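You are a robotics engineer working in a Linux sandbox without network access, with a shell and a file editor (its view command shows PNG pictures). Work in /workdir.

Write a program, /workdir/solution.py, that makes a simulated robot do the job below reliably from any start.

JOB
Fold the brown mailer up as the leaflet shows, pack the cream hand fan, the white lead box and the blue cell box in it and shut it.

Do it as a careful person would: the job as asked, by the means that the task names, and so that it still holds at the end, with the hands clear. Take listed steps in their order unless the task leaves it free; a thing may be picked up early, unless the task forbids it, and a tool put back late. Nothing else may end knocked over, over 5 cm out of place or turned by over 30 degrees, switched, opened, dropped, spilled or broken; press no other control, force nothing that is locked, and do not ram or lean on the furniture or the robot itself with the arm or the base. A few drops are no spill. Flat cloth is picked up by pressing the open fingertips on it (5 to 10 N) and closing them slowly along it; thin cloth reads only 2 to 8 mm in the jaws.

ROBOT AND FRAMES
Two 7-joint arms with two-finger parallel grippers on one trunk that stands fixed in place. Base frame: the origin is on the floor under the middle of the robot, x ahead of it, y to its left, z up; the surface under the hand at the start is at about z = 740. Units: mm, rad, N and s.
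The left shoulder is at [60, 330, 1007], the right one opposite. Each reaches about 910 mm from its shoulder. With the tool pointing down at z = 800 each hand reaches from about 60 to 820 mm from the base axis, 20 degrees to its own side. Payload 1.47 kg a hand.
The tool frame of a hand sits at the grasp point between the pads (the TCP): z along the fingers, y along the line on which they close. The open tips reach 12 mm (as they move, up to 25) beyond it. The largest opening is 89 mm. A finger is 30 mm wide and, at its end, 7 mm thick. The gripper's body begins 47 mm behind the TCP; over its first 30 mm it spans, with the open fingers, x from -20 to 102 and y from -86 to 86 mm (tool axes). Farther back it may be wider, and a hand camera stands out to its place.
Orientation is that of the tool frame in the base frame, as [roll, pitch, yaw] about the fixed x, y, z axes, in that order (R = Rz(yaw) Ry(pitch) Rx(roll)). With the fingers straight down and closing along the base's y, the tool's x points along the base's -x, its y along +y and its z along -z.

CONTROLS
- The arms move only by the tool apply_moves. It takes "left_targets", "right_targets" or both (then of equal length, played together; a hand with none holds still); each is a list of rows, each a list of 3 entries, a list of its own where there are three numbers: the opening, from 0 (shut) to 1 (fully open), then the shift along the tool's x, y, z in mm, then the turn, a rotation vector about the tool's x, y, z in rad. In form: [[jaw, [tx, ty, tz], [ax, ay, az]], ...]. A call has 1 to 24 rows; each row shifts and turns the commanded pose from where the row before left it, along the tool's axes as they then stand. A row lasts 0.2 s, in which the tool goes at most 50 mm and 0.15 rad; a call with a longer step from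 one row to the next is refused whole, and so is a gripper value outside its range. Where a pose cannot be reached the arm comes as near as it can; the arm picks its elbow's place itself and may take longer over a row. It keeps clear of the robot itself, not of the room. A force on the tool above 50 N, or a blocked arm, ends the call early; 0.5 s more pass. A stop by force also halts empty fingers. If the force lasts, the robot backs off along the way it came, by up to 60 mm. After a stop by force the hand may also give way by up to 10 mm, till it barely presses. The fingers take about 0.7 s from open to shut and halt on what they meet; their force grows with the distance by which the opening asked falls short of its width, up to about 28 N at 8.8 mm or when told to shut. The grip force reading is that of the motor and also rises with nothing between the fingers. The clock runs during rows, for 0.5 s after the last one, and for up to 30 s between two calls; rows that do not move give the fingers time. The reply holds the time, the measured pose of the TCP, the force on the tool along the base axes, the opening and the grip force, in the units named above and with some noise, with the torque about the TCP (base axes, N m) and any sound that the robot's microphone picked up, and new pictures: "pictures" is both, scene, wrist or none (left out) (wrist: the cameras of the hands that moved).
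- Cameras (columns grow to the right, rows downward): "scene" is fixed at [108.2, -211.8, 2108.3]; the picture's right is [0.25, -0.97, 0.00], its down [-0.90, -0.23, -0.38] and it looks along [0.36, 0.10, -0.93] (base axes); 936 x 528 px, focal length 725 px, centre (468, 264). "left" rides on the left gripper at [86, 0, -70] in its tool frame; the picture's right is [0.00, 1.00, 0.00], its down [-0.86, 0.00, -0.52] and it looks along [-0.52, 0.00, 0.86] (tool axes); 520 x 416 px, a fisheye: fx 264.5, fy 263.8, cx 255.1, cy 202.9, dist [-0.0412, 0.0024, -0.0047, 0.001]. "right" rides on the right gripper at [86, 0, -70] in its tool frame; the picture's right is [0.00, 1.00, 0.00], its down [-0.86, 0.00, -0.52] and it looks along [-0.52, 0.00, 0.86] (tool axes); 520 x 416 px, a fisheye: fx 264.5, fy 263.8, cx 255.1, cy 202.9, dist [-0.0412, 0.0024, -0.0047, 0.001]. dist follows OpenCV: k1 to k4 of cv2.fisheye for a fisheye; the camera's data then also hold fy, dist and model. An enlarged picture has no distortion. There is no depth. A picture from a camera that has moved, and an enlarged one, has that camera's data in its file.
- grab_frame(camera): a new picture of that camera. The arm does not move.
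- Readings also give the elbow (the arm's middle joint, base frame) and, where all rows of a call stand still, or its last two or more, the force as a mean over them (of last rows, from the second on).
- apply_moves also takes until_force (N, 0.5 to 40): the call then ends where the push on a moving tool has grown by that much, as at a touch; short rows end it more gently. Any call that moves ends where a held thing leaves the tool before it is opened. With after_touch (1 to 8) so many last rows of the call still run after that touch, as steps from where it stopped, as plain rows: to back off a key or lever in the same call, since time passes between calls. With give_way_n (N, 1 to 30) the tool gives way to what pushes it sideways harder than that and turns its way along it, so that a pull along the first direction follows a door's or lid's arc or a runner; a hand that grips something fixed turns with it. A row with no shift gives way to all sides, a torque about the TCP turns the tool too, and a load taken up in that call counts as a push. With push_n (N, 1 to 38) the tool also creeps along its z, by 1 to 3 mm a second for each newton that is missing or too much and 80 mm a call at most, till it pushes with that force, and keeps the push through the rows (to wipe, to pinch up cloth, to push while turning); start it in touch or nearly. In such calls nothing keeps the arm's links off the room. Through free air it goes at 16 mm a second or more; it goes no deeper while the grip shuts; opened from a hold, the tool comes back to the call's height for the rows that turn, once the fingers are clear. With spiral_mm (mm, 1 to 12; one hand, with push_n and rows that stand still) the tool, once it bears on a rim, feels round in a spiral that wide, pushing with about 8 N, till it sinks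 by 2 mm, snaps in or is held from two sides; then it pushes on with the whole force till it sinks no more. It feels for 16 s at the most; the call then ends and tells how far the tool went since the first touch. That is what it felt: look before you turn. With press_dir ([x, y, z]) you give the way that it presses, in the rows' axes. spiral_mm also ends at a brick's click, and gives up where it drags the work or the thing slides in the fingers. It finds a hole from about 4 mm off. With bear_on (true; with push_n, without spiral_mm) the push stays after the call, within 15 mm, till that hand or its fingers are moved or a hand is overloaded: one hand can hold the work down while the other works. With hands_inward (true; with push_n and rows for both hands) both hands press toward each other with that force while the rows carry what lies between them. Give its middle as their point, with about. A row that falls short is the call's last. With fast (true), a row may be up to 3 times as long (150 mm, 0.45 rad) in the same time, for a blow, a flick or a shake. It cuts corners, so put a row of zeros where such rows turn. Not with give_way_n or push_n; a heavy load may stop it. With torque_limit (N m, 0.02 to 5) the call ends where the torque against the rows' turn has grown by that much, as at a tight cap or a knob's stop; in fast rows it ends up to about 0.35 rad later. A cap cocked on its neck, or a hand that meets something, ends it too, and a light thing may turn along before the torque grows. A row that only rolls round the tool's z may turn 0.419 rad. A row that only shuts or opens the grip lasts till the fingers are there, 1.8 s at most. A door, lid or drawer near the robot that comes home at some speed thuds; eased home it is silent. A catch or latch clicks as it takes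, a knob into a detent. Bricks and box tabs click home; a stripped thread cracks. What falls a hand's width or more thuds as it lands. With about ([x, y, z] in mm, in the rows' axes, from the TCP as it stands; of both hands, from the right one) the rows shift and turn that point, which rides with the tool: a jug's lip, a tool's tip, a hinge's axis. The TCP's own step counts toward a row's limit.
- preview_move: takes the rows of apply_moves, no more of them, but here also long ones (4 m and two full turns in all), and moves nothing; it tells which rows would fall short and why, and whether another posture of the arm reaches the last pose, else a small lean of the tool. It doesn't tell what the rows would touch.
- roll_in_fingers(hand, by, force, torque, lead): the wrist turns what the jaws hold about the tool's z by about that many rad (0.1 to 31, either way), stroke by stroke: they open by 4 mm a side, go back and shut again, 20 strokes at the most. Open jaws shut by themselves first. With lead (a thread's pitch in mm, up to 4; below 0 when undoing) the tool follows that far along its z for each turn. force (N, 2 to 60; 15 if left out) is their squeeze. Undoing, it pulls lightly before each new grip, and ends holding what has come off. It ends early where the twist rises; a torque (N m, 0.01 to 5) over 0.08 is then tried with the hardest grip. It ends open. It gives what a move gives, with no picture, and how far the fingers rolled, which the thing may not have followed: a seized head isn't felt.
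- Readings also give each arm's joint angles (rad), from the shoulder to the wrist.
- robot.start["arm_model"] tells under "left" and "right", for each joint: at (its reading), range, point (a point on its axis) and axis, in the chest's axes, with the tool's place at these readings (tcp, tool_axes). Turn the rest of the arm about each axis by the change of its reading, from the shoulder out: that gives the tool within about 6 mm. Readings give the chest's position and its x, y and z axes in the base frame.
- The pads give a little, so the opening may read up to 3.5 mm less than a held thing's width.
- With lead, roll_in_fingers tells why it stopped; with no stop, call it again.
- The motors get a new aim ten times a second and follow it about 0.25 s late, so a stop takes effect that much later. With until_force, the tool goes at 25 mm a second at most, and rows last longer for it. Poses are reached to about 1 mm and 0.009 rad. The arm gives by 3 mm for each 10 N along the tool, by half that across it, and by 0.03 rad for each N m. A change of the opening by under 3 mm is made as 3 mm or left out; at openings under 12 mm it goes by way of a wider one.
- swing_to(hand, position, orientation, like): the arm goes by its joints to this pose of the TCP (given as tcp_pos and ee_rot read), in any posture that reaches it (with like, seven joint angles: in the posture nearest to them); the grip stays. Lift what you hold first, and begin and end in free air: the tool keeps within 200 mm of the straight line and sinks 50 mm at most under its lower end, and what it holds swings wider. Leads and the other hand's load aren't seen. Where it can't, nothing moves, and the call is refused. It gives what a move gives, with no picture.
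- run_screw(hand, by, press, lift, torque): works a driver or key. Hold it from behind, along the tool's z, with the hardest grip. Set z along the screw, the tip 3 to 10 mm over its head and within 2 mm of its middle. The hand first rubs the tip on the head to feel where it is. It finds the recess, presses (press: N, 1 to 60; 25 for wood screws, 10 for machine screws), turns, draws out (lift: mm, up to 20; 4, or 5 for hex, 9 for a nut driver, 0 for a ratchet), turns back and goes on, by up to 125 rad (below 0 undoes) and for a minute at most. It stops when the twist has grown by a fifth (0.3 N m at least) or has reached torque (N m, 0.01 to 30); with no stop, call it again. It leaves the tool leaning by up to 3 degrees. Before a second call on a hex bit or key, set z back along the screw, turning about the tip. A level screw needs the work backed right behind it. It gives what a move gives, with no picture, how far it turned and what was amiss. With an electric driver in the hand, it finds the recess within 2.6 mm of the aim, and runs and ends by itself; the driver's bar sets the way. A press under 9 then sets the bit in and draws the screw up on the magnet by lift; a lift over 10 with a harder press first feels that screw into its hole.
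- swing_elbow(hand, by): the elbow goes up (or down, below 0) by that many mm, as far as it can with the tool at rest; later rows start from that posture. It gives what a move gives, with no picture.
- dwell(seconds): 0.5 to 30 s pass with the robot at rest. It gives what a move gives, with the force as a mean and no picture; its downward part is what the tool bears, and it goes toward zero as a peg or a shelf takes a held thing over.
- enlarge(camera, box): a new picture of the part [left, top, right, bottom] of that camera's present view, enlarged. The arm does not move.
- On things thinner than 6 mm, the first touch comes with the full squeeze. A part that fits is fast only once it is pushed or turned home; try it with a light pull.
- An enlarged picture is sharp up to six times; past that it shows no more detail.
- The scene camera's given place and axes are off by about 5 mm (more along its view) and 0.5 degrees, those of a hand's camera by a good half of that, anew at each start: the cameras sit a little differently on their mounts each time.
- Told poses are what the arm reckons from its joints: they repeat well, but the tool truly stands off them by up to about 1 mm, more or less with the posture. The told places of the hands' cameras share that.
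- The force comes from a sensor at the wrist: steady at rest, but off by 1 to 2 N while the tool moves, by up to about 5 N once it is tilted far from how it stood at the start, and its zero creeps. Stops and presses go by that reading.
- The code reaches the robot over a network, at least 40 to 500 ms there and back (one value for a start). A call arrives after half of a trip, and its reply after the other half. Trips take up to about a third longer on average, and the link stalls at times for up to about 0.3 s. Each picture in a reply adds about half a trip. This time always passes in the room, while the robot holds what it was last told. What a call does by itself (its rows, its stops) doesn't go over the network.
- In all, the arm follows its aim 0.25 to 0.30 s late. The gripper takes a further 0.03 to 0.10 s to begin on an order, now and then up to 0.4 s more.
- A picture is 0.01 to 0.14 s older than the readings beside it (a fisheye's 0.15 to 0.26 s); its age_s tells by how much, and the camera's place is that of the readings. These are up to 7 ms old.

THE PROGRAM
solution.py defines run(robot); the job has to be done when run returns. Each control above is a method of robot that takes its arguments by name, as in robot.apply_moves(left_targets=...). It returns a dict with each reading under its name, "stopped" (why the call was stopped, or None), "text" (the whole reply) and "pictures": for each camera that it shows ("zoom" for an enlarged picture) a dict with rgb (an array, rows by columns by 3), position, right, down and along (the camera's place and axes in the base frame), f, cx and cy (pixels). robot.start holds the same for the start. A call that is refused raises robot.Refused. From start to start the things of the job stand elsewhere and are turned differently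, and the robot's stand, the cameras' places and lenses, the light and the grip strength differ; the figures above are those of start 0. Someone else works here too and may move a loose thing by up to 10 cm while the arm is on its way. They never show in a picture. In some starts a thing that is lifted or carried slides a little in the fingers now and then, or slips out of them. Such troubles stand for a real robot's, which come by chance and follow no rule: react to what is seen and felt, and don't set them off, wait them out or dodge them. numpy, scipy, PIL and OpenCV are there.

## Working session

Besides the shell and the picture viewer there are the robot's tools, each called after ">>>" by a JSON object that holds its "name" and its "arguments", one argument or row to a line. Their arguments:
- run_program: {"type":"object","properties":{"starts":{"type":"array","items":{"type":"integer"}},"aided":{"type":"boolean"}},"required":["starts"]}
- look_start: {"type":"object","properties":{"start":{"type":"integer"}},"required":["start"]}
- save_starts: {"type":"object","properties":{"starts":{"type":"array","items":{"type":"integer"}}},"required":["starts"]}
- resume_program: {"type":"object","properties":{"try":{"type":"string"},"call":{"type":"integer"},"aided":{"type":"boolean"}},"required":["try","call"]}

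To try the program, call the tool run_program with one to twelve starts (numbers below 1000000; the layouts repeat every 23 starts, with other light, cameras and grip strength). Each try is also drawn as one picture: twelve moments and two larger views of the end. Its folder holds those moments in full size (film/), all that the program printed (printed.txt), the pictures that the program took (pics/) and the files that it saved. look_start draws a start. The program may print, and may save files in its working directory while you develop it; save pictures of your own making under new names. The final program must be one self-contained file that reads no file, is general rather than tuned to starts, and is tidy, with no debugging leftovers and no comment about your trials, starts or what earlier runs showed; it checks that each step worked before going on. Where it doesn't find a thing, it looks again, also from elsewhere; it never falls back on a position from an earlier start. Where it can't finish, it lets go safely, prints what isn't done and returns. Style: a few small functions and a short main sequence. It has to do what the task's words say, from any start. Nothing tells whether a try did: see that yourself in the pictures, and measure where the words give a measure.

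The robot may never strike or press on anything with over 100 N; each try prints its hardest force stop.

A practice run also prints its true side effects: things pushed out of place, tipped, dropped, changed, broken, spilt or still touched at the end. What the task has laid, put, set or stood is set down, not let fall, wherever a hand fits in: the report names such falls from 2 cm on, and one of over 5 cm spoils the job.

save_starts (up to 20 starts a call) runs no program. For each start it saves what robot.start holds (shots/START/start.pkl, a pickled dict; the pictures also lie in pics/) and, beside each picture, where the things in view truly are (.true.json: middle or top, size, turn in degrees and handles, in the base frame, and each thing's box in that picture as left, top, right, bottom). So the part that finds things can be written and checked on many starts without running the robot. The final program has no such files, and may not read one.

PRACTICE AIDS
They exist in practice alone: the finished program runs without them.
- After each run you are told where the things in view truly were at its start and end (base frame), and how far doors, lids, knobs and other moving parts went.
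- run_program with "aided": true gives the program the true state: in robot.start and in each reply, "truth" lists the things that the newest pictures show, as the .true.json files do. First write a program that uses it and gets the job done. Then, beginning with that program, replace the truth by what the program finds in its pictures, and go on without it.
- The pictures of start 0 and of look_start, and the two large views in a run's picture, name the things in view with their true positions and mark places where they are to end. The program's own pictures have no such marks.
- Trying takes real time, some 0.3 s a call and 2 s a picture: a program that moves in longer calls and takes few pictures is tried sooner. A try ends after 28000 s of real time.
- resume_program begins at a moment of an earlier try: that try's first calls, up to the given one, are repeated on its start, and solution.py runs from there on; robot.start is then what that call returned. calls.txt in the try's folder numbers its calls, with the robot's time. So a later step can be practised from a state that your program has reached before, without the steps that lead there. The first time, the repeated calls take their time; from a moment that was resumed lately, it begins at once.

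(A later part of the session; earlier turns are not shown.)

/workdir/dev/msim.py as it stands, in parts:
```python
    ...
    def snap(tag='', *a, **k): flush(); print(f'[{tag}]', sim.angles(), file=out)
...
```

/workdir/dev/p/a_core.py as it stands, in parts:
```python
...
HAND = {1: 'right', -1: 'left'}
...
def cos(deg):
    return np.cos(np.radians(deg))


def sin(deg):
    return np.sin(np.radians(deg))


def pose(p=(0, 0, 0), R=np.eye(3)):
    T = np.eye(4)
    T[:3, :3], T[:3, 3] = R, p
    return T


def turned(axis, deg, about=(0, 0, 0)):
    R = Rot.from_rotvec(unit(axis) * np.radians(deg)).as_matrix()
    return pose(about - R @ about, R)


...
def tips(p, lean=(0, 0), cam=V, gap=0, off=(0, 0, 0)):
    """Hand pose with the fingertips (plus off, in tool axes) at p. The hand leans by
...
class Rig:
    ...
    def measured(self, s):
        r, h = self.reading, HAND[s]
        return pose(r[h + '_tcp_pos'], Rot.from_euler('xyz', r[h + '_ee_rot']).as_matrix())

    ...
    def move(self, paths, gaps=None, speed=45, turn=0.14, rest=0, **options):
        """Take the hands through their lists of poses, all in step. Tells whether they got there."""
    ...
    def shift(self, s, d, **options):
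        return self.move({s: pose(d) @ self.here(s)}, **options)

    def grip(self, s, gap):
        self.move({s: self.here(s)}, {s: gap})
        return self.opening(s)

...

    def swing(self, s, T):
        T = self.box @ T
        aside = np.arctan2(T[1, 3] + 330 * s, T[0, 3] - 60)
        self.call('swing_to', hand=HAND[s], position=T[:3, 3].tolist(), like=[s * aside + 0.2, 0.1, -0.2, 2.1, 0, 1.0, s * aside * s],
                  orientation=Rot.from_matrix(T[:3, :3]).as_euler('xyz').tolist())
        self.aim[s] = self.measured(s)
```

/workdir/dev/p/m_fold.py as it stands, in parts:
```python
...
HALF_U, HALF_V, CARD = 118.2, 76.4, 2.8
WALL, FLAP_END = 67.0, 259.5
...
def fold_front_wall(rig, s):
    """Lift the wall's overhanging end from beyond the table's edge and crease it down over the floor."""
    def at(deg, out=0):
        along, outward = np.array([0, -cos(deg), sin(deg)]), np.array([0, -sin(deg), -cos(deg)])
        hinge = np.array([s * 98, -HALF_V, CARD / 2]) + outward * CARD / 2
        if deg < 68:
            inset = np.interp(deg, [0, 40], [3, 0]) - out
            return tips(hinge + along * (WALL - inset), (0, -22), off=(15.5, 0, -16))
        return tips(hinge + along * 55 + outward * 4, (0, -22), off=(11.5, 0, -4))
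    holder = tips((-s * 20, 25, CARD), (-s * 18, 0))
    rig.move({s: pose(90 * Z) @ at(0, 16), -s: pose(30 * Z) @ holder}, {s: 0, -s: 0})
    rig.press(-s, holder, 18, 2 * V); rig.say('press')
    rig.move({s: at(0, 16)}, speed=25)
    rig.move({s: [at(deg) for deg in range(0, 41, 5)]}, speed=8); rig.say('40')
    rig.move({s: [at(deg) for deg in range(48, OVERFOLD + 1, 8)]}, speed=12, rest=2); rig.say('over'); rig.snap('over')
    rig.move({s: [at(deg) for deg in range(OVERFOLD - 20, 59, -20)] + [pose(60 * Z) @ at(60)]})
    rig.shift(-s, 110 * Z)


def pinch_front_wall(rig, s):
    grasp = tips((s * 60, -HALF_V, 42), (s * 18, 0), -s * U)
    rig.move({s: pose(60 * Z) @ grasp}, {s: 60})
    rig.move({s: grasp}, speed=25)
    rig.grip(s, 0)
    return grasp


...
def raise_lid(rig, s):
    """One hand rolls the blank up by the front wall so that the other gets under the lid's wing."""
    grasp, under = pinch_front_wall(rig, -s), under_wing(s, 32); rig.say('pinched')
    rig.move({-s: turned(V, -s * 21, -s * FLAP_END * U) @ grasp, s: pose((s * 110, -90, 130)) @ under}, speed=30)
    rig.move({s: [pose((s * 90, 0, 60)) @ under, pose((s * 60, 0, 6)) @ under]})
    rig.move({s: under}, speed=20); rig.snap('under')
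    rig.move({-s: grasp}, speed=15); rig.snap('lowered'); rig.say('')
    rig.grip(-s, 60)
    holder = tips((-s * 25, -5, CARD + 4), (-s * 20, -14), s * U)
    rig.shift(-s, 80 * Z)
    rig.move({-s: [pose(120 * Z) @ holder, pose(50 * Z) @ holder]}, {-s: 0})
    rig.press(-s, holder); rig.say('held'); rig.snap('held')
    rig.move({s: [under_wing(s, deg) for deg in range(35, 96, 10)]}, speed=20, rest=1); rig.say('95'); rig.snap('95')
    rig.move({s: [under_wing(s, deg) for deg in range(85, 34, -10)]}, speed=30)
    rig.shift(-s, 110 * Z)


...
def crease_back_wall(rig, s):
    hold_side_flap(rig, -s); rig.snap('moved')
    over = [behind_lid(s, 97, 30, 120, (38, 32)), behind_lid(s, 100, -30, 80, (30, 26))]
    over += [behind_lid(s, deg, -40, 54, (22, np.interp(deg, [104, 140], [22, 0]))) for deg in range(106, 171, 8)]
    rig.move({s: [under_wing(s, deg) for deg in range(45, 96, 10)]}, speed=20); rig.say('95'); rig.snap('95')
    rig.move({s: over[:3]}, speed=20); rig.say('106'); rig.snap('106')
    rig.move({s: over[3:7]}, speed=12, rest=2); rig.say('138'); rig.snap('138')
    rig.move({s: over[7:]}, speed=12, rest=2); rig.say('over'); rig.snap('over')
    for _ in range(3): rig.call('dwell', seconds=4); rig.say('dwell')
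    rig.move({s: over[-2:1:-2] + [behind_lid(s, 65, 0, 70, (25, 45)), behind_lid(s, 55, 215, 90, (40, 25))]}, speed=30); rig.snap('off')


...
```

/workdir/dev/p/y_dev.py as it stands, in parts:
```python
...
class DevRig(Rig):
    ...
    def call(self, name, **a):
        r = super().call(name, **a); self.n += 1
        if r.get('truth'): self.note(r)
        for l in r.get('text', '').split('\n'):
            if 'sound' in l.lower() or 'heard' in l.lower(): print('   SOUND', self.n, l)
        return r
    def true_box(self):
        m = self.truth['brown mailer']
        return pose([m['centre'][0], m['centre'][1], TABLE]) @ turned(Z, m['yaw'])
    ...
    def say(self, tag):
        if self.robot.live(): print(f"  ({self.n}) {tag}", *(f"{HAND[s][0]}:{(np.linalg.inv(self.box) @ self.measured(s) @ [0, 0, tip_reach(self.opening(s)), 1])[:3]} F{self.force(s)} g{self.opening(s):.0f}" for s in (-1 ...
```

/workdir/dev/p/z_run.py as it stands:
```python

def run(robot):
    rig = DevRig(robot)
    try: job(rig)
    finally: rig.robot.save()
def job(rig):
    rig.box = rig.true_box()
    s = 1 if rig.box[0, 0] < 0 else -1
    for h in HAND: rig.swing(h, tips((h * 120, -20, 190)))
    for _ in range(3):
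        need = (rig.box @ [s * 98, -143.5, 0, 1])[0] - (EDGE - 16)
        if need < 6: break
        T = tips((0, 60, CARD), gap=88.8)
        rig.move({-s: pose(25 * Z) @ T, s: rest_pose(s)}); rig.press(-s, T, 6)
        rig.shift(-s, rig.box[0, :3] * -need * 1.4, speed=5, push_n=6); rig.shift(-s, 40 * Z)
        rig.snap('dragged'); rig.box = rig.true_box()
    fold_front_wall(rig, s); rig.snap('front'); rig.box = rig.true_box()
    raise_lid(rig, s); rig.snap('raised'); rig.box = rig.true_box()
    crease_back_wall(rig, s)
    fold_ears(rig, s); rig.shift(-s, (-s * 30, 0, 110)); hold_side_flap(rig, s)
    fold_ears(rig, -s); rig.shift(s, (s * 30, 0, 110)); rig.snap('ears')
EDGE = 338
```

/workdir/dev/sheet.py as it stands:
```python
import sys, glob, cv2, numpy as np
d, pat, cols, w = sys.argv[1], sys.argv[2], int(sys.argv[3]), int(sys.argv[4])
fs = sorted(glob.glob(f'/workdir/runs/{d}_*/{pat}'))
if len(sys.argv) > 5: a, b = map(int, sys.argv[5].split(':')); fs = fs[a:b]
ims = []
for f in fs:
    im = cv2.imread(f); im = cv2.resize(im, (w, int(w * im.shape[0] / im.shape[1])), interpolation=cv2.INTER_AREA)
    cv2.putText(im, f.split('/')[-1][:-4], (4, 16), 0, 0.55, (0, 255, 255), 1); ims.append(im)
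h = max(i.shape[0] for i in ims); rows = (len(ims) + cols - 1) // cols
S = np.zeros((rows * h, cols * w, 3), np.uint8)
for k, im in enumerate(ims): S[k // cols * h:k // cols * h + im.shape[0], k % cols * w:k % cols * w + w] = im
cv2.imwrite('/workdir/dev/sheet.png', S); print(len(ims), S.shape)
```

>>> {"name": "resume_program", "arguments": {
  "try": "026_start5",
  "call": 54,
  "aided": true
}}

```text
start 5: the program ran to its end; ended at 147 s after 32 calls; force stops 0; side effects: none; picture: runs/027_start5/film.png
truly, at the start (base frame, mm): brown mailer middle [514.0, 52.0, 741.0], turned -69.0 degrees; cream hand fan middle [646.0, 377.0, 761.0], turned -78.0 degrees; brown mailer inside top [518.0, 54.0, 743.0], turned -69.0 degrees; white lead box middle [451.0, -251.0, 750.0], turned 117.0 degrees; blue cell box middle [658.0, -346.0, 751.0], turned -169.0 degrees; brown mailer left wall top middle [445.0, 229.0, 741.0], turned to 0.0 degrees (shut 90.0, open 0.0); brown mailer left outer wall middle [458.0, 194.0, 741.0], turned to 0.0 degrees (shut 90.0, open 0.0); brown mailer left inner wall middle [432.0, 263.0, 741.0], turned to 0.0 degrees (shut 90.0, open 0.0); brown mailer left front ear middle [358.0, 152.0, 741.0], turned to -0.0 degrees (shut 90.0, open 0.0); brown mailer right front ear middle [467.0, -127.0, 741.0], turned to -0.0 degrees (shut 90.0, open 0.0); brown mailer left back ear middle [561.0, 232.0, 741.0], turned to 0.0 degrees (shut 90.0, open 0.0); brown mailer right wall top middle [583.0, -125.0, 741.0], turned to 0.0 degrees (shut 90.0, open 0.0); brown mailer right inner wall middle [596.0, -159.0, 741.0], turned to 0.0 degrees (shut 90.0, open 0.0); brown mailer right outer wall middle [569.0, -90.0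, 741.0], turned to 0.0 degrees (shut 90.0, open 0.0); brown mailer front wall middle [411.0, 12.0, 741.0], turned to 0.0 degrees (shut 90.0, open 0.0); brown mailer back wall middle [617.0, 92.0, 741.0], turned to -0.0 degrees (shut 90.0, open 0.0)
truly, at the end (base frame, mm): brown mailer middle [518.0, 44.0, 742.0], turned -46.0 degrees; cream hand fan middle [646.0, 377.0, 761.0], turned -78.0 degrees; brown mailer inside top [521.0, 47.0, 743.0], turned -46.0 degrees; white lead box middle [451.0, -251.0, 750.0], turned 117.0 degrees; blue cell box middle [658.0, -346.0, 751.0], turned -169.0 degrees; brown mailer left lid wing middle [482.0, 175.0, 888.0], turned to 62.5 degrees (shut 90.0, open 0.0); brown mailer right front ear middle [562.0, -123.0, 773.0], turned to 1.2 degrees (shut 90.0, open 0.0); brown mailer left back ear middle [507.0, 214.0, 772.0], turned to -65.3 degrees (shut 90.0, open 0.0); brown mailer left inner wall middle [360.0, 206.0, 742.0], turned to 0.1 degrees (shut 90.0, open 0.0); brown mailer left wall top middle [386.0, 180.0, 742.0], turned to 1.1 degrees (shut 90.0, open 0.0); brown mailer left outer wall middle [412.0, 153.0, 741.0], turned to -0.0 degrees (shut 90.0, open 0.0); brown mailer front wall middle [457.0, -16.0, 774.0], turned to 73.7 degrees (shut 90.0, open 0.0); brown mailer right outer wall middle [625.0, -65.0, 742.0], turned to 0.0 degrees (shut 90.0, open 0.0); brown mailer left front ear middle [350.0, 89.0, 772.0], turned to -5.7 degrees (shut 90.0, open 0.0); brown mailer right wall top middle [651.0, -92.0, 742.0], turned to 0.8 degrees (shut 90.0, open 0.0); brown mailer right inner wall middle [676.0, -119.0, 743.0], turned to 0.8 degrees (shut 90.0, open 0.0)
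truly, parts that move: brown mailer left wall top turns from 90 (shut) to 0 (open) degrees: 0 at the start, 0 to 1.1 on the way, 1.1 at the end; brown mailer left outer wall turns from 90 (shut) to 0 (open) degrees: 0 at the start, -0.3 to 1 on the way, -0 at the end; brown mailer left inner wall turns from 90 (shut) to 0 (open) degrees: 0 at the start, 0 to 0.1 on the way, 0.1 at the end; brown mailer left front ear turns from 90 (shut) to 0 (open) degrees: -0 at the start, -5.8 to -0 on the way, -5.7 at the end; brown mailer right front ear turns from 90 (shut) to 0 (open) degrees: -0 at the start, -5.8 to 1.3 on the way, 1.2 at the end; brown mailer left back ear turns from 90 (shut) to 0 (open) degrees: 0 at the start, -117 to 0 on the way, -65.3 at the end; brown mailer right wall top turns from 90 (shut) to 0 (open) degrees: 0 at the start, 0 to 2.2 on the way, 0.8 at the end; brown mailer right inner wall turns from 90 (shut) to 0 (open) degrees: 0 at the start, 0 to 2 on the way, 0.8 at the end
[54] over t=83 d=(0,1,0) 0deg t0 bw=146 fw=73 lbe=-19 llw=10 l=1 rbe=-19 rfe=-4 riw=1 rlw=1 rwt=2
  (55) dwell l:[41.2 31.7 25.1] F[-1.9  6.7 11.7] g0 r:[167.  -13.3   8.7] F[-0.  -4.9 21.6] g0
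  (56) dwell l:[41.2 30.9 24.4] F[-1.5  6.7 10.9] g0 r:[167.  -13.2   8.7] F[ 0.1 -4.9 21.4] g0
  (57) dwell l:[41.1 30.7 24.3] F[-1.6  6.4 10.9] g0 r:[167.  -13.2   8.7] F[ 0.1 -4.9 21.5] g0
[59] off t=102 d=(0,1,0) 0deg t0 lbe=-42 llw=8 rbe=-42 rfe=-4 riw=1 rlw=1 rwt=2
  (61) ear l:[-75.4  49.7  35.9] F[0.1 0.4 0.9] g0 r:[168.6 -12.2   8.4] F[ 1.6 -2.8 20.5] g0
[62] ear t=109 d=(12,-60,0) 20deg t0 bw=107 lbe=-117 llw=8 rbe=-42 rfe=-4 riw=1 rlw=1 rwt=1
[64] back t=111 d=(12,-60,0) 20deg t0 bw=101 fw=67 lbe=-65 llw=8 rbe=-42 rfe=-4 riw=1 rlw=1 rwt=1
  (66) ear l:[-75.4 -47.5  37.3] F[-1.9 -1.   0.1] g0 r:[172.7  -9.7   8.4] F[ 4.8  1.4 19.7] g0
[67] ear t=118 d=(10,-30,5) 11deg t2 bw=90 lbe=-65 lfe=-6 llw=123 rbe=-42 rfe=-4 riw=1 row=2 rwt=1
[69] back t=120 d=(10,-30,1) 11deg t0 lbe=-65 llw=63 rbe=-42 rfe=-4 riw=1 rlw=1 rwt=1
  (76) ear l:[-164.6   -8.4    8.4] F[ 0.2 -2.6 20. ] g0 r:[77.  49.2 23.5] F[-0.1 -0.5  0.1] g0
[77] ear t=135 d=(12,-18,3) 14deg t1 bw=86 lbe=-66 llw=63 low=1 lwt=1 rbe=-42 riw=1 rlw=-2 row=-1 rwt=1
[79] back t=136 d=(12,-18,1) 14deg t0 lbe=-66 llw=63 lwt=1 rbe=-42 rfe=-4 riw=1 rlw=-1 rwt=1
  (81) ear l:[-164.4   -6.3    8.6] F[-0.1 -0.1 20.7] g0 r:[ 76.3 -48.9  25.7] F[ 0.9 -1.4  0.8] g0
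[82] ear t=143 d=(13,17,1) 24deg t0 bw=86 fw=99 lbe=-65 lfe=-6 llw=63 lwt=1 rfe=1 rwt=1
[84] back t=145 d=(12,22,1) 26deg t0 bw=86 fw=74 lbe=-65 lfe=-6 llw=62 lwt=1 rfe=1 rwt=1
[86] ears t=147 d=(11,22,1) 26deg t0 fw=74 lbe=-65 lfe=-6 llw=62 lwt=1 rfe=1 riw=1 rwt=1
```

```bash
cd /workdir; python3 - <<'E'
p='dev/p/m_fold.py'; s=open(p).read()
s=s.replace("for deg in range(106, 171, 8)]","for deg in range(106, 147, 8)]")
s=s.replace("    for _ in range(3): rig.call('dwell', seconds=4); rig.say('dwell')\n","")
open(p,'w').write(s)
E
dev/rp 026 52
```

```text
REPLAY = ('026_start5', 52)
```

>>> {"name": "resume_program", "arguments": {
  "try": "026_start5",
  "call": 52,
  "aided": true
}}

```text
start 5: the program ran to its end; ended at 133 s after 31 calls; force stops 0; side effects: none; picture: runs/028_start5/film.png
truly, at the start (base frame, mm): brown mailer middle [514.0, 52.0, 741.0], turned -69.0 degrees; cream hand fan middle [646.0, 377.0, 761.0], turned -78.0 degrees; brown mailer inside top [518.0, 54.0, 743.0], turned -69.0 degrees; white lead box middle [451.0, -251.0, 750.0], turned 117.0 degrees; blue cell box middle [658.0, -346.0, 751.0], turned -169.0 degrees; brown mailer left wall top middle [445.0, 229.0, 741.0], turned to 0.0 degrees (shut 90.0, open 0.0); brown mailer left outer wall middle [458.0, 194.0, 741.0], turned to 0.0 degrees (shut 90.0, open 0.0); brown mailer left inner wall middle [432.0, 263.0, 741.0], turned to 0.0 degrees (shut 90.0, open 0.0); brown mailer left front ear middle [358.0, 152.0, 741.0], turned to -0.0 degrees (shut 90.0, open 0.0); brown mailer right front ear middle [467.0, -127.0, 741.0], turned to -0.0 degrees (shut 90.0, open 0.0); brown mailer left back ear middle [561.0, 232.0, 741.0], turned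 to 0.0 degrees (shut 90.0, open 0.0); brown mailer right wall top middle [583.0, -125.0, 741.0], turned to 0.0 degrees (shut 90.0, open 0.0); brown mailer right inner wall middle [596.0, -159.0, 741.0], turned to 0.0 degrees (shut 90.0, open 0.0); brown mailer right outer wall middle [569.0, -90.0, 741.0], turned to 0.0 degrees (shut 90.0, open 0.0); brown mailer front wall middle [411.0, 12.0, 741.0], turned to 0.0 degrees (shut 90.0, open 0.0); brown mailer back wall middle [617.0, 92.0, 741.0], turned to -0.0 degrees (shut 90.0, open 0.0)
truly, at the end (base frame, mm): brown mailer middle [496.0, 48.0, 742.0], turned -72.0 degrees; cream hand fan middle [646.0, 377.0, 761.0], turned -78.0 degrees; brown mailer inside top [499.0, 49.0, 743.0], turned -72.0 degrees; white lead box middle [451.0, -251.0, 750.0], turned 117.0 degrees; blue cell box middle [658.0, -346.0, 751.0], turned -169.0 degrees; brown mailer right front ear middle [481.0, -85.0, 784.0], turned to 79.1 degrees (shut 90.0, open 0.0); brown mailer left inner wall middle [425.0, 263.0, 742.0], turned to 0.0 degrees (shut 90.0, open 0.0); brown mailer right inner wall middle [567.0, -167.0, 743.0], turned to 1.0 degrees (shut 90.0, open 0.0); brown mailer left wall top middle [436.0, 228.0, 742.0], turned to 0.7 degrees (shut 90.0, open 0.0); brown mailer right wall top middle [555.0, -132.0, 742.0], turned to 1.1 degrees (shut 90.0, open 0.0); brown mailer left front ear middle [405.0, 146.0, 784.0], turned to 79.2 degrees (shut 90.0, open 0.0); brown mailer left back ear middle [515.0, 185.0, 786.0], turned to 74.5 degrees (shut 90.0, open 0.0); brown mailer left outer wall middle [448.0, 193.0, 741.0], turned to -0.0 degrees (shut 90.0, open 0.0); brown mailer right outer wall middle [543.0, -97.0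, 742.0], turned to 0.0 degrees (shut 90.0, open 0.0); brown mailer right back ear middle [593.0, -51.0, 786.0], turned to 74.4 degrees (shut 90.0, open 0.0); brown mailer left lid wing middle [585.0, 217.0, 874.0], turned to 10.1 degrees (shut 90.0, open 0.0)
truly, parts that move: brown mailer left wall top turns from 90 (shut) to 0 (open) degrees: 0 at the start, 0 to 0.7 on the way, 0.7 at the end; brown mailer left outer wall turns from 90 (shut) to 0 (open) degrees: 0 at the start, -0.2 to 0.1 on the way, -0 at the end; brown mailer left inner wall turns from 90 (shut) to 0 (open) degrees: 0 at the start, 0 to 0 on the way, 0 at the end; brown mailer left front ear turns from 90 (shut) to 0 (open) degrees: -0 at the start, -5.8 to 147.9 on the way, 79.2 at the end; brown mailer right front ear turns from 90 (shut) to 0 (open) degrees: -0 at the start, -5.8 to 153.3 on the way, 79.1 at the end; brown mailer left back ear turns from 90 (shut) to 0 (open) degrees: 0 at the start, -8.6 to 145 on the way, 74.5 at the end; brown mailer right wall top turns from 90 (shut) to 0 (open) degrees: 0 at the start, 0 to 2.2 on the way, 1.1 at the end; brown mailer right inner wall turns from 90 (shut) to 0 (open) degrees: 0 at the start, 0 to 2 on the way, 1 at the end
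[52] 138 t=81 d=(0,1,0) 0deg t0 bw=137 fw=73 llw=10 l=1 rbe=-3 rfe=-4 riw=1 rlw=1 rwt=2
  (53) over l:[40.8 42.5 44. ] F[-0.1  7.2  6. ] g0 r:[166.9 -13.3   8.7] F[ 0.3 -3.8 19. ] g0
[54] over t=83 d=(0,1,0) 0deg t0 bw=141 fw=73 lbe=-9 llw=10 l=1 rbe=-9 rfe=-4 riw=1 rlw=1 rwt=2
[56] off t=88 d=(-0,0,0) 0deg t0 lbe=-1 llw=10 rbe=-1 rfe=-4 riw=1 rlw=1 rwt=2
  (58) ear l:[-75.2  49.9  36.4] F[-0.  -1.4  0.8] g0 r:[166.9 -13.2   8.7] F[-0.1 -3.5 19.3] g0
[59] ear t=95 d=(-0,0,0) 0deg t0 bw=67 lbe=145 llw=10 rbe=-1 rfe=-4 riw=1 rwt=2
[61] back t=97 d=(-0,0,0) 0deg t0 lbe=75 lfe=-6 llw=10 rbe=-1 rfe=-4 riw=1 rwt=2
  (63) ear l:[-75.9 -48.   37.6] F[ 0.1 -0.1  0.7] g0 r:[166.8 -12.7   8.7] F[-0.3 -3.8 19.7] g0
[64] ear t=104 d=(0,1,0) 0deg t0 fw=70 lbe=74 lfe=148 rbe=-1 rfe=-4 riw=1 rwt=2
[66] back t=106 d=(0,1,0) 0deg t0 lbe=74 lfe=79 rbe=-1 rfe=-4 riw=1 rlw=1 rwt=2
  (73) ear l:[-165.1  -10.2    8.3] F[-0.5 -4.2 21. ] g0 r:[76.6 48.6 24.7] F[ 0.4 -0.2  0.7] g0
[74] ear t=120 d=(0,1,0) 0deg t0 bw=63 lbe=74 lfe=79 lwt=1 rbe=145 rfe=-4 rlw=1 rwt=1
[76] back t=123 d=(0,1,0) 0deg t0 lbe=74 lfe=79 lwt=1 rbe=74 rfe=-4 riw=1 rlw=1 rwt=1
  (78) ear l:[-165.   -10.     8.3] F[-0.3 -3.6 20.1] g0 r:[ 75.8 -49.1  27.1] F[0.2 0.3 0.9] g0
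[79] ear t=130 d=(1,2,0) 0deg t0 fw=71 lbe=74 lfe=79 lwt=1 rbe=74 rfe=153 riw=1 rwt=1
[81] back t=132 d=(1,2,0) 0deg t0 lbe=74 lfe=79 llw=10 lwt=1 rbe=74 rfe=79 riw=1 rwt=1
[83] ears t=133 d=(1,2,1) 0deg t0 lbe=74 lfe=79 llw=10 lwt=1 rbe=74 rfe=79 riw=1 rwt=1
```

```bash
cd /workdir; python3 - <<'E'
p='dev/p/a_core.py'; s=open(p).read()
s=s.replace("    def swing(self","""    def lift(self, s, d):
        \"\"\"Leave a contact; the arm's give is then gone from its reading.\"\"\"
        self.shift(s, d)
        self.aim[s] = self.measured(s)

    def swing(self""")
open(p,'w').write(s)
p='dev/p/m_fold.py'; s=open(p).read()
s=s.replace("rig.shift(-s, 110 * Z)","rig.lift(-s, 110 * Z)")
s+='''

def fold_side(rig, s, pivot):
    """Raise the side flap, roll its inner wall over the ears and squeeze the tabs home."""
    def under(deg, r=110):
        lean = np.interp(deg, [40, 90], [62, 25])
        return tips((s * (HALF_U + r * cos(deg) + 8 * sin(deg)), -20, r * sin(deg) - 8 * cos(deg)), (s * lean, 0))
    def astride(u, z, lean, gap):
        return tips((s * u, -20, z), (s * lean, 0), V, gap, (0, s * gap / 2, 0))
    grasp = pinch_front_wall(rig, -s); rig.say('pinched')
    roll = turned(V, -s * np.degrees(np.arcsin(92 / (pivot + 228))), -s * pivot * U)
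    start = tips((s * 216, -20, 66), (s * 62, 0))
    rig.move({-s: roll @ grasp, s: pose((s * 90, 0, 70)) @ start}, speed=30)
    rig.move({s: [pose((s * 60, 0, 5)) @ start, start]}, speed=25); rig.snap('under')
    rig.move({-s: grasp, s: under(42)}, speed=12); rig.snap('lowered'); rig.say('')
    rig.move({-s: grasp}, rest=3, push_n=10, bear_on=True, press_dir=(-rig.aim[-s][2, :3]).tolist()); rig.say('bear')
    rig.move({s: [under(deg) for deg in range(50, 91, 10)]}, speed=15); rig.snap('up'); rig.say('')
    rig.move({s: [astride(108, 106, 25, 0), astride(92, 98, 25, 0)]}, speed=12); rig.snap('bent'); rig.say('')
    rig.move({s: astride(92, 98, 25, 60)}, {s: 60}, rest=2)
    rig.move({s: [astride(80, 84, 25, 60), astride(76, 70, 22, 60)]}, speed=8); rig.snap('level'); rig.say('')
    rig.move({s: [astride(72, 50, 12, 60), astride(68, 28, 0, 60)]}, speed=8); rig.snap('down'); rig.say('')
    for gap in (44, 30, 20, 8):
        rig.move({s: astride(120 - gap, 28, 0, gap)}, {s: gap}, rest=1); rig.snap(f'gap {gap}'); rig.say('')
    rig.move({s: astride(100, 28, 0, 30)}, {s: 30}, rest=2); rig.snap('open')
    rig.lift(s, 90 * Z)
    rig.grip(-s, 50); rig.lift(-s, 90 * Z)
'''
open(p,'w').write(s)
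p='dev/p/z_run.py'; s=open(p).read()
s=s.replace("rig.shift(-s, (-s * 30","rig.lift(-s, (-s * 30").replace("rig.shift(s, (s * 30, 0, 110)); rig.snap('ears')","rig.lift(s, (s * 30, 0, 110)); rig.snap('ears'); rig.box = rig.true_box()\n    for h in HAND: rig.aim[h] = rig.measured(h)\n    fold_side(rig, s, FLAP_END); rig.snap('side')")
open(p,'w').write(s)
E
dev/rp 028 83; python3 dev/msim.py 5 'print(astride if 0 else ""); fold_side(rig, s, FLAP_END)' 'fw=74 bw=73 llw=10 lfe=88 rfe=79 lbe=88 rbe=74'
```

```text
REPLAY = ('028_start5', 83)

   pinch_front_wall:168 r.pad>fw:1.6 r.fing>fw:0.6
   fold_side:241 r.fing>fw:0.4
   fold_side:242 r.fing>fw:0.4 l.link>liw:0.1 l.knuck>liw:-0.9 l.fing>liw:-3.6
[under] fw=90 bw=73 lfe=88 lbe=88 low=7 lwt=6 liw=6 llw=10 rfe=79 rbe=74
   fold_side:243 r.fing>fw:0.4 l.link>liw:0.1 l.pad>liw:0.0 l.knuck>liw:-1.0 l.fing>liw:-1.3 l.inner>liw:-4.6
[lowered] fw=90 bw=73 lfe=88 lbe=88 low=35 lwt=9 liw=7 llw=10 rfe=79 rbe=74
   fold_side:244 r.fing>fw:0.4 l.pad>liw:0.0 l.fing>liw:-3.9
   fold_side:245 r.fing>fw:0.4 l.pad>liw:0.0 l.fing>liw:-4.2
[up] fw=90 bw=73 lfe=88 lbe=88 low=82 lwt=10 liw=9 llw=10 rfe=79 rbe=74
   fold_side:246 r.fing>fw:0.4 l.pad>liw:0.1
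[bent] fw=90 bw=73 lfe=88 lbe=88 low=91 lwt=26 liw=21 llw=10 rfe=79 rbe=74
   fold_side:247 r.fing>fw:0.4 l.pad>liw:0.2
   fold_side:248 r.fing>fw:0.4 l.pad>liw:0.0
[level] fw=90 bw=73 lfe=88 lbe=88 low=89 lwt=62 liw=38 llw=10 rfe=79 rbe=74
   fold_side:249 l.pad>liw:3.5 r.fing>fw:0.4 l.fing>liw:0.2 L.wrist>R.cam:-6.0 L.body2>R.cam:-7.4 L.block>R.cam:-9.8 L.flange>R.cam:-15.1
[down] fw=90 bw=73 lfe=88 lbe=88 low=63 lwt=82 liw=45 llw=10 rfe=79 rbe=74
   fold_side:251 r.fing>fw:0.4 l.pad>liw:0.0 l.fing>liw:0.0 L.body2>R.cam:-7.4 L.block>R.cam:-13.0 L.flange>R.cam:-17.2 L.wrist>R.cam:-17.6
[gap 44] fw=90 bw=73 lfe=88 lbe=88 low=55 lwt=84 liw=47 llw=10 rfe=79 rbe=74
   fold_side:251 r.fing>fw:0.4 l.pad>liw:0.1 l.fing>liw:0.0 L.body2>R.cam:-8.8
[gap 30] fw=90 bw=73 lfe=88 lbe=88 low=39 lwt=88 liw=49 llw=10 rfe=79 rbe=74
   fold_side:251 r.fing>fw:0.4 l.pad>liw:0.1 l.fing>liw:0.0 l.fing>lfe:-2.3 l.link>lfe:-2.6
[gap 20] fw=90 bw=73 lfe=88 lbe=88 low=28 lwt=89 liw=50 llw=10 rfe=79 rbe=74
   fold_side:251 r.fing>fw:0.4 l.pad>liw:0.1 l.fing>lfe:0.0 l.fing>liw:0.0 l.link>lfe:-1.8
[gap 8] fw=90 bw=73 lfe=76 lbe=88 low=15 lwt=89 liw=51 llw=10 rfe=79 rbe=74
   fold_side:252 r.fing>fw:0.4 l.fing>liw:0.0 l.pad>liw:0.0 l.fing>lfe:-1.1 l.link>lfe:-2.0
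[open] fw=90 bw=73 lfe=84 lbe=88 low=28 lwt=88 liw=51 llw=10 rfe=79 rbe=74
   lift:124 r.fing>fw:0.4 l.fing>liw:0.0 l.pad>liw:0.0
   fold_side:254 r.pad>fw:0.0 r.fing>fw:-1.0
[end] fw=74 bw=73 lfe=88 lbe=88 low=46 lwt=45 liw=24 llw=10 rfe=79 rbe=74
start 5 s=-1 41s {}
```

```bash
cd /workdir; python3 - <<'E'
p='dev/p/m_fold.py'; s=open(p).read()
s=s.replace("(0, s * gap / 2, 0))","(0, -s * gap / 2, 0))")
s=s.replace("grasp = tips((s * 60, -HALF_V, 42), (s * 18, 0), -s * U)","grasp = tips((s * 60, -HALF_V, 42), (s * 18, 0), s * U)")
s=s.replace("(-s * 20, -14), s * U)","(-s * 20, -14), -s * U)")
open(p,'w').write(s)
E
dev/rp 028 83; python3 dev/msim.py 5 'fold_side(rig, s, FLAP_END)' 'fw=74 bw=73 llw=10 lfe=88 rfe=79 lbe=88 rbe=74' | sed 's/r.fing>fw:0.4//; s/fw=90 bw=73 lfe=88 lbe=88//; s/llw=10 rfe=79 rbe=74//' | tail -22
```

```text
REPLAY = ('028_start5', 83)
[up]  low=82 lwt=10 liw=9 
   fold_side:246  l.pad>liw:0.1
[bent]  low=91 lwt=26 liw=21 
   fold_side:247  l.pad>liw:0.1
   fold_side:248 l.pad>liw:3.8 l.pad>low:1.6 l.fing>liw:0.6 
[level]  low=92 lwt=41 liw=27 
   fold_side:249 l.pad>liw:4.4 l.pad>lwt:1.5 l.pad>low:1.5  l.fing>liw:0.3 l.fing>lwt:-0.1 l.fing>low:-0.1
[down]  low=82 lwt=51 liw=86 
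   fold_side:251  l.pad>low:0.0 l.pad>liw:0.0 l.fing>lwt:-0.3 l.fing>low:-0.3 l.fing>lfe:-2.6 l.inner>lwt:-3.4
[gap 44]  low=90 lwt=53 liw=89 
   fold_side:251  l.pad>low:0.0 l.pad>liw:0.0 l.fing>lwt:-0.9 l.fing>low:-0.9 l.fing>lfe:-2.5 l.inner>lwt:-3.9
[gap 30]  low=90 lwt=58 liw=96 
   fold_side:251  l.pad>low:0.1 l.pad>liw:0.0 l.fing>lwt:-0.9 l.fing>low:-0.9 l.fing>lfe:-2.6 l.inner>lwt:-4.0
[gap 20]  low=90 lwt=62 liw=104 
   fold_side:251  l.pad>liw:0.3 l.pad>low:0.2 l.fing>lwt:0.0 l.fing>liw:0.0 l.fing>low:-0.7 l.inner>lwt:-2.4
[gap 8]  low=89 lwt=71 liw=115 
   fold_side:252  l.pad>low:0.0 l.pad>liw:0.0 l.fing>lwt:-0.1 l.fing>low:-0.1 l.inner>lwt:-3.5 l.inner>low:-3.5
[open]  low=80 lwt=61 liw=101 
   lift:124  l.pad>lwt:0.0 l.pad>low:0.0 l.pad>liw:0.0 l.fing>lwt:-0.9 l.fing>low:-0.9
   fold_side:254 r.pad>fw:0.0 r.fing>fw:-1.0
[end] fw=74 bw=73 lfe=88 lbe=88 low=47 lwt=35 liw=60 
start 5 s=-1 40s {}
```

>>> {"name": "resume_program", "arguments": {
  "try": "028_start5",
  "call": 83,
  "aided": true
}}

```text
start 5: the program ran to its end; ended at 164 s after 32 calls; force stops 0; side effects: mailer left inner is still touched; picture: runs/029_start5/film.png
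truly, at the start (base frame, mm): brown mailer middle [514.0, 52.0, 741.0], turned -69.0 degrees; cream hand fan middle [646.0, 377.0, 761.0], turned -78.0 degrees; brown mailer inside top [518.0, 54.0, 743.0], turned -69.0 degrees; white lead box middle [451.0, -251.0, 750.0], turned 117.0 degrees; blue cell box middle [658.0, -346.0, 751.0], turned -169.0 degrees; brown mailer left wall top middle [445.0, 229.0, 741.0], turned to 0.0 degrees (shut 90.0, open 0.0); brown mailer left outer wall middle [458.0, 194.0, 741.0], turned to 0.0 degrees (shut 90.0, open 0.0); brown mailer left inner wall middle [432.0, 263.0, 741.0], turned to 0.0 degrees (shut 90.0, open 0.0); brown mailer left front ear middle [358.0, 152.0, 741.0], turned to -0.0 degrees (shut 90.0, open 0.0); brown mailer right front ear middle [467.0, -127.0, 741.0], turned to -0.0 degrees (shut 90.0, open 0.0); brown mailer left back ear middle [561.0, 232.0, 741.0], turned to 0.0 degrees (shut 90.0, open 0.0); brown mailer right wall top middle [583.0, -125.0, 741.0], turned to 0.0 degrees (shut 90.0, open 0.0); brown mailer right inner wall middle [596.0, -159.0, 741.0], turned to 0.0 degrees (shut 90.0, open 0.0); brown mailer right outer wall middle [569.0, -90.0, 741.0], turned to 0.0 degrees (shut 90.0, open 0.0); brown mailer front wall middle [411.0, 12.0, 741.0], turned to 0.0 degrees (shut 90.0, open 0.0); brown mailer back wall middle [617.0, 92.0, 741.0], turned to -0.0 degrees (shut 90.0, open 0.0)
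truly, at the end (base frame, mm): brown mailer middle [498.0, 48.0, 741.0], turned -72.0 degrees; cream hand fan middle [646.0, 377.0, 761.0], turned -78.0 degrees; brown mailer inside top [502.0, 50.0, 743.0], turned -72.0 degrees; white lead box middle [451.0, -251.0, 750.0], turned 117.0 degrees; blue cell box middle [658.0, -346.0, 751.0], turned -169.0 degrees; brown mailer left inner wall middle [453.0, 182.0, 834.0], turned to 34.2 degrees (shut 90.0, open 0.0); brown mailer left wall top middle [449.0, 197.0, 801.0], turned to 28.4 degrees (shut 90.0, open 0.0); brown mailer left front ear middle [410.0, 147.0, 782.0], turned to 79.3 degrees (shut 90.0, open 0.0); brown mailer left outer wall middle [455.0, 179.0, 770.0], turned to 55.8 degrees (shut 90.0, open 0.0); brown mailer right front ear middle [486.0, -84.0, 782.0], turned to 78.8 degrees (shut 90.0, open 0.0); brown mailer left back ear middle [516.0, 185.0, 786.0], turned to 74.6 degrees (shut 90.0, open 0.0); brown mailer front wall middle [417.0, 21.0, 774.0], turned to 74.4 degrees (shut 90.0, open 0.0); brown mailer left lid wing middle [586.0, 217.0, 874.0], turned to 10.0 degrees (shut 90.0, open 0.0); brown mailer right back ear middle [594.0, -51.0, 786.0], turned to 74.0 degrees (shut 90.0, open 0.0); brown mailer right outer wall middle [546.0, -97.0, 742.0], turned to 0.5 degrees (shut 90.0, open 0.0); brown mailer back wall middle [585.0, 77.0, 772.0], turned to 64.0 degrees (shut 90.0, open 0.0)
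truly, parts that move: brown mailer left wall top turns from 90 (shut) to 0 (open) degrees: 0 at the start, 0 to 55.7 on the way, 28.4 at the end; brown mailer left outer wall turns from 90 (shut) to 0 (open) degrees: 0 at the start, -0.1 to 91.1 on the way, 55.8 at the end; brown mailer left inner wall turns from 90 (shut) to 0 (open) degrees: 0 at the start, 0 to 64.2 on the way, 34.2 at the end; brown mailer left front ear turns from 90 (shut) to 0 (open) degrees: -0 at the start, -5.7 to 147.9 on the way, 79.3 at the end; brown mailer right front ear turns from 90 (shut) to 0 (open) degrees: -0 at the start, -3.8 to 153.3 on the way, 78.8 at the end; brown mailer left back ear turns from 90 (shut) to 0 (open) degrees: 0 at the start, -8.6 to 145 on the way, 74.6 at the end; brown mailer right wall top turns from 90 (shut) to 0 (open) degrees: 0 at the start, 0 to 1.9 on the way, 0.9 at the end; brown mailer right inner wall turns from 90 (shut) to 0 (open) degrees: 0 at the start, 0 to 1.3 on the way, 1.3 at the end
lwt=1 rbe=74 rfe=79 riw=1 rwt=1
  (86) pinched l:[-196.7  -13.5  109.1] F[ 0.3 -0.8  0.6] g0 r:[ 60.4 -76.6  41.9] F[-0.4 -0.4  0.5] g3
[89] under t=141 d=(8,-1,37) 0deg t13 fw=81 lbe=74 lfe=79 liw=2 low=3 lwt=2 rbe=74 rfe=79 riw=1 row=7 rwt=1
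[91] lowered t=143 d=(2,2,1) 0deg t0 bw=61 fw=89 lbe=74 lfe=86 liw=6 low=36 lwt=8 rbe=74 rfe=79 row=1 rwt=1
  (91)  l:[-205.5  -19.9   67.2] F[-0.2 -1.7 -0.6] g0 r:[ 60.7 -76.2  42.5] F[0.5 0.3 2. ] g3
  (92) bear l:[-205.6  -19.7   67.5] F[-0.3 -1.3 -0.1] g0 r:[ 60.5 -75.6  41.6] F[ 1.2 -2.5 10.8] g3
[94] up t=148 d=(2,2,0) 0deg t0 fw=90 lbe=88 lfe=90 liw=5 llw=10 low=86 lwt=6 rbe=74 rfe=79 row=1 rwt=1
  (94)  l:[-125.9  -20.2  109. ] F[-0.5 -0.7  1. ] g0 r:[ 60.4 -75.4  41.4] F[ 1.4 -1.8  9.8] g3
[96] bent t=149 d=(2,2,0) 0deg t0 fw=90 lbe=100 lfe=90 liw=13 llw=10 low=90 lwt=33 rbe=74 rfe=79 row=1 rwt=1
  (96)  l:[-93.  -19.6  96.9] F[-3.7 -0.7  1.4] g0 r:[ 60.6 -75.2  41.2] F[ 0.8 -1.4  9.6] g3
[99] level t=153 d=(3,2,0) 0deg t0 bw=64 fw=90 lbe=108 lfe=90 liw=12 low=88 lwt=56 rbe=74 rfe=79 row=1 rwt=1
  (99)  l:[-100.8  -17.9   62.4] F[ 1.  -0.3  6.4] g64 r:[ 61.4 -74.8  40.9] F[ 0.9 -0.7  8.9] g3
[101] down t=155 d=(3,2,0) 0deg t0 bw=67 fw=89 lbe=116 lfe=116 liw=42 low=91 lwt=38 rbe=74 rfe=79 row=1 rwt=1
  (101)  l:[-92.5 -15.3  40.3] F[-2.3 -0.5 18.8] g66 r:[ 61.4 -75.   40.8] F[ 2.  -0.7  9.5] g3
[103] gap 44 t=156 d=(3,2,0) 0deg t0 bw=67 fw=90 lbe=116 lfe=104 liw=54 low=91 lwt=29 rbe=74 rfe=79 row=1 rwt=1
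  (103)  l:[-92.4 -15.3  39.2] F[ 0.6  1.8 14.8] g62 r:[ 61.5 -74.8  40.8] F[ 1.7 -0.7  9.8] g3
[105] gap 30 t=157 d=(2,2,0) 0deg t0 bw=67 fw=90 lbe=112 lfe=90 liw=57 low=88 lwt=27 rbe=74 rfe=79 rwt=1
  (105)  l:[-96.5 -15.9  40.6] F[ 6.3  1.5 12.5] g60 r:[ 60.7 -75.   40.8] F[ 0.3 -0.2  9.6] g3
[107] gap 20 t=158 d=(2,2,0) 0deg t0 bw=67 fw=90 lbe=109 lfe=90 liw=61 low=86 lwt=25 rbe=74 rfe=79 rwt=1
  (107)  l:[-99.7 -16.2  40.9] F[ 9.3  1.  12.2] g60 r:[ 59.9 -74.9  40.9] F[-0.4 -0.8 10.4] g3
[109] gap 8 t=159 d=(-1,1,0) 0deg t0 bw=66 fw=90 lbe=106 lfe=89 liw=63 low=84 lwt=24 rbe=74 rfe=79 rwt=1
  (109)  l:[-104.4  -16.5   41.7] F[ 9.6 -0.1 13.9] g59 r:[ 58.7 -75.2  40.5] F[-2.4 -0.5  9.5] g3
[111] open t=161 d=(-1,1,0) 0deg t0 bw=67 fw=90 lbe=106 lfe=89 liw=64 low=83 lwt=24 rbe=74 rfe=79 rwt=1
SHORT 161.7 stopped in row 2 (left hand): the held thing left the tool; the commanded pose is now the measured one
[115] side t=164 d=(1,2,0) 0deg t0 bw=64 fw=74 lbe=75 lfe=79 liw=34 llw=10 low=56 lwt=28 rbe=74 rfe=79
```

```bash
cd /workdir; python3 dev/sheet.py 029 'pics/*zoom*.png' 4 480 1:9
```

```text
8 (540, 1920, 3)
```

View /workdir/dev/sheet.png

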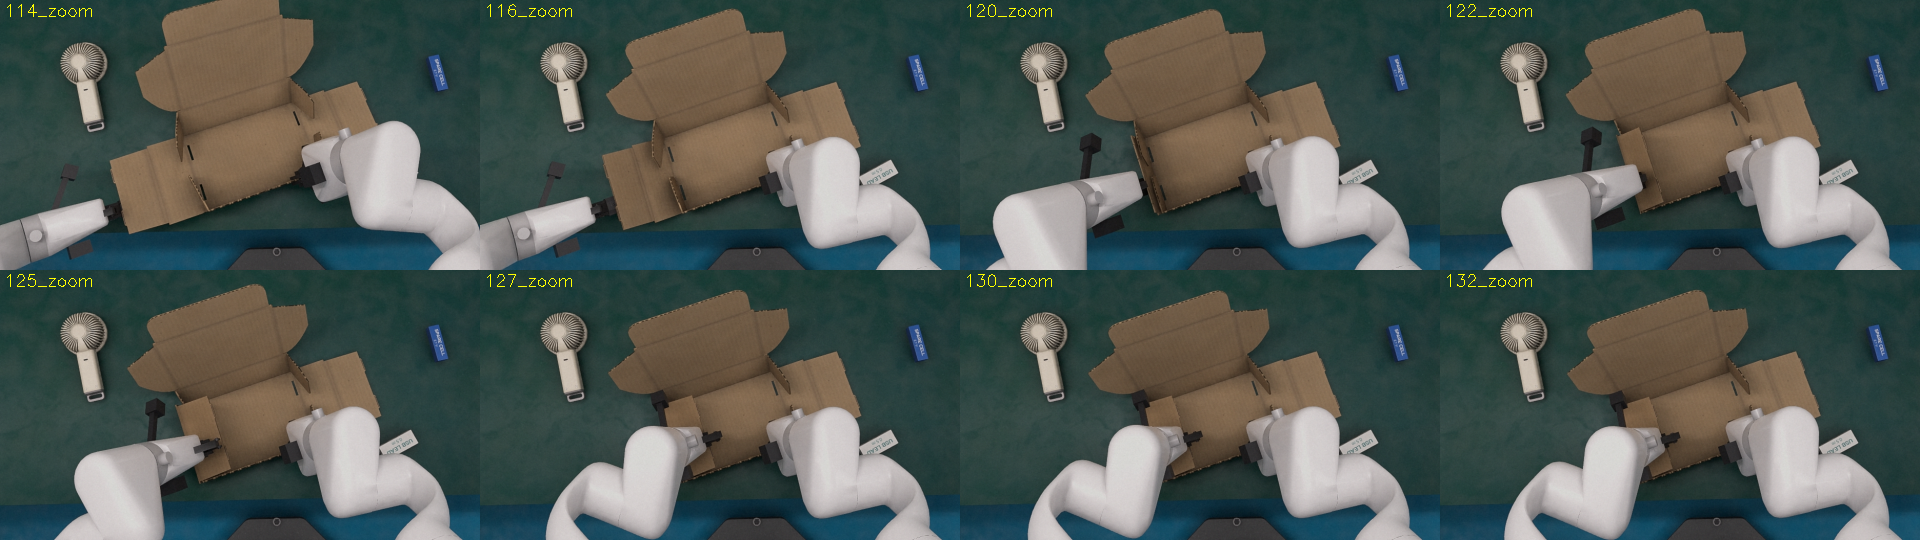

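```bash
cd /workdir; python3 - <<'E'
p='dev/p/m_fold.py'; s=open(p).read()
i=s.index("    rig.move({s: astride(92, 98, 25, 60)}")
s=s[:i]+'''    rig.snap('bent', cam=HAND[s])
    rig.move({s: astride(92, 98, 25, 60)}, {s: 60}, rest=2); rig.snap('opened', cam=HAND[s]); rig.say('')
    for a in ((86, 91, 25), (80, 84, 25), (76, 70, 22), (72, 50, 12)):
        rig.move({s: astride(*a, 60)}, speed=8); rig.snap(str(a), cam=HAND[s]); rig.say('')
'''
open('dev/m_fold_keep.py','w').write(open(p).read())
open(p,'w').write(s)
E
dev/rp 029 96
```

```text
REPLAY = ('029_start5', 96)
```

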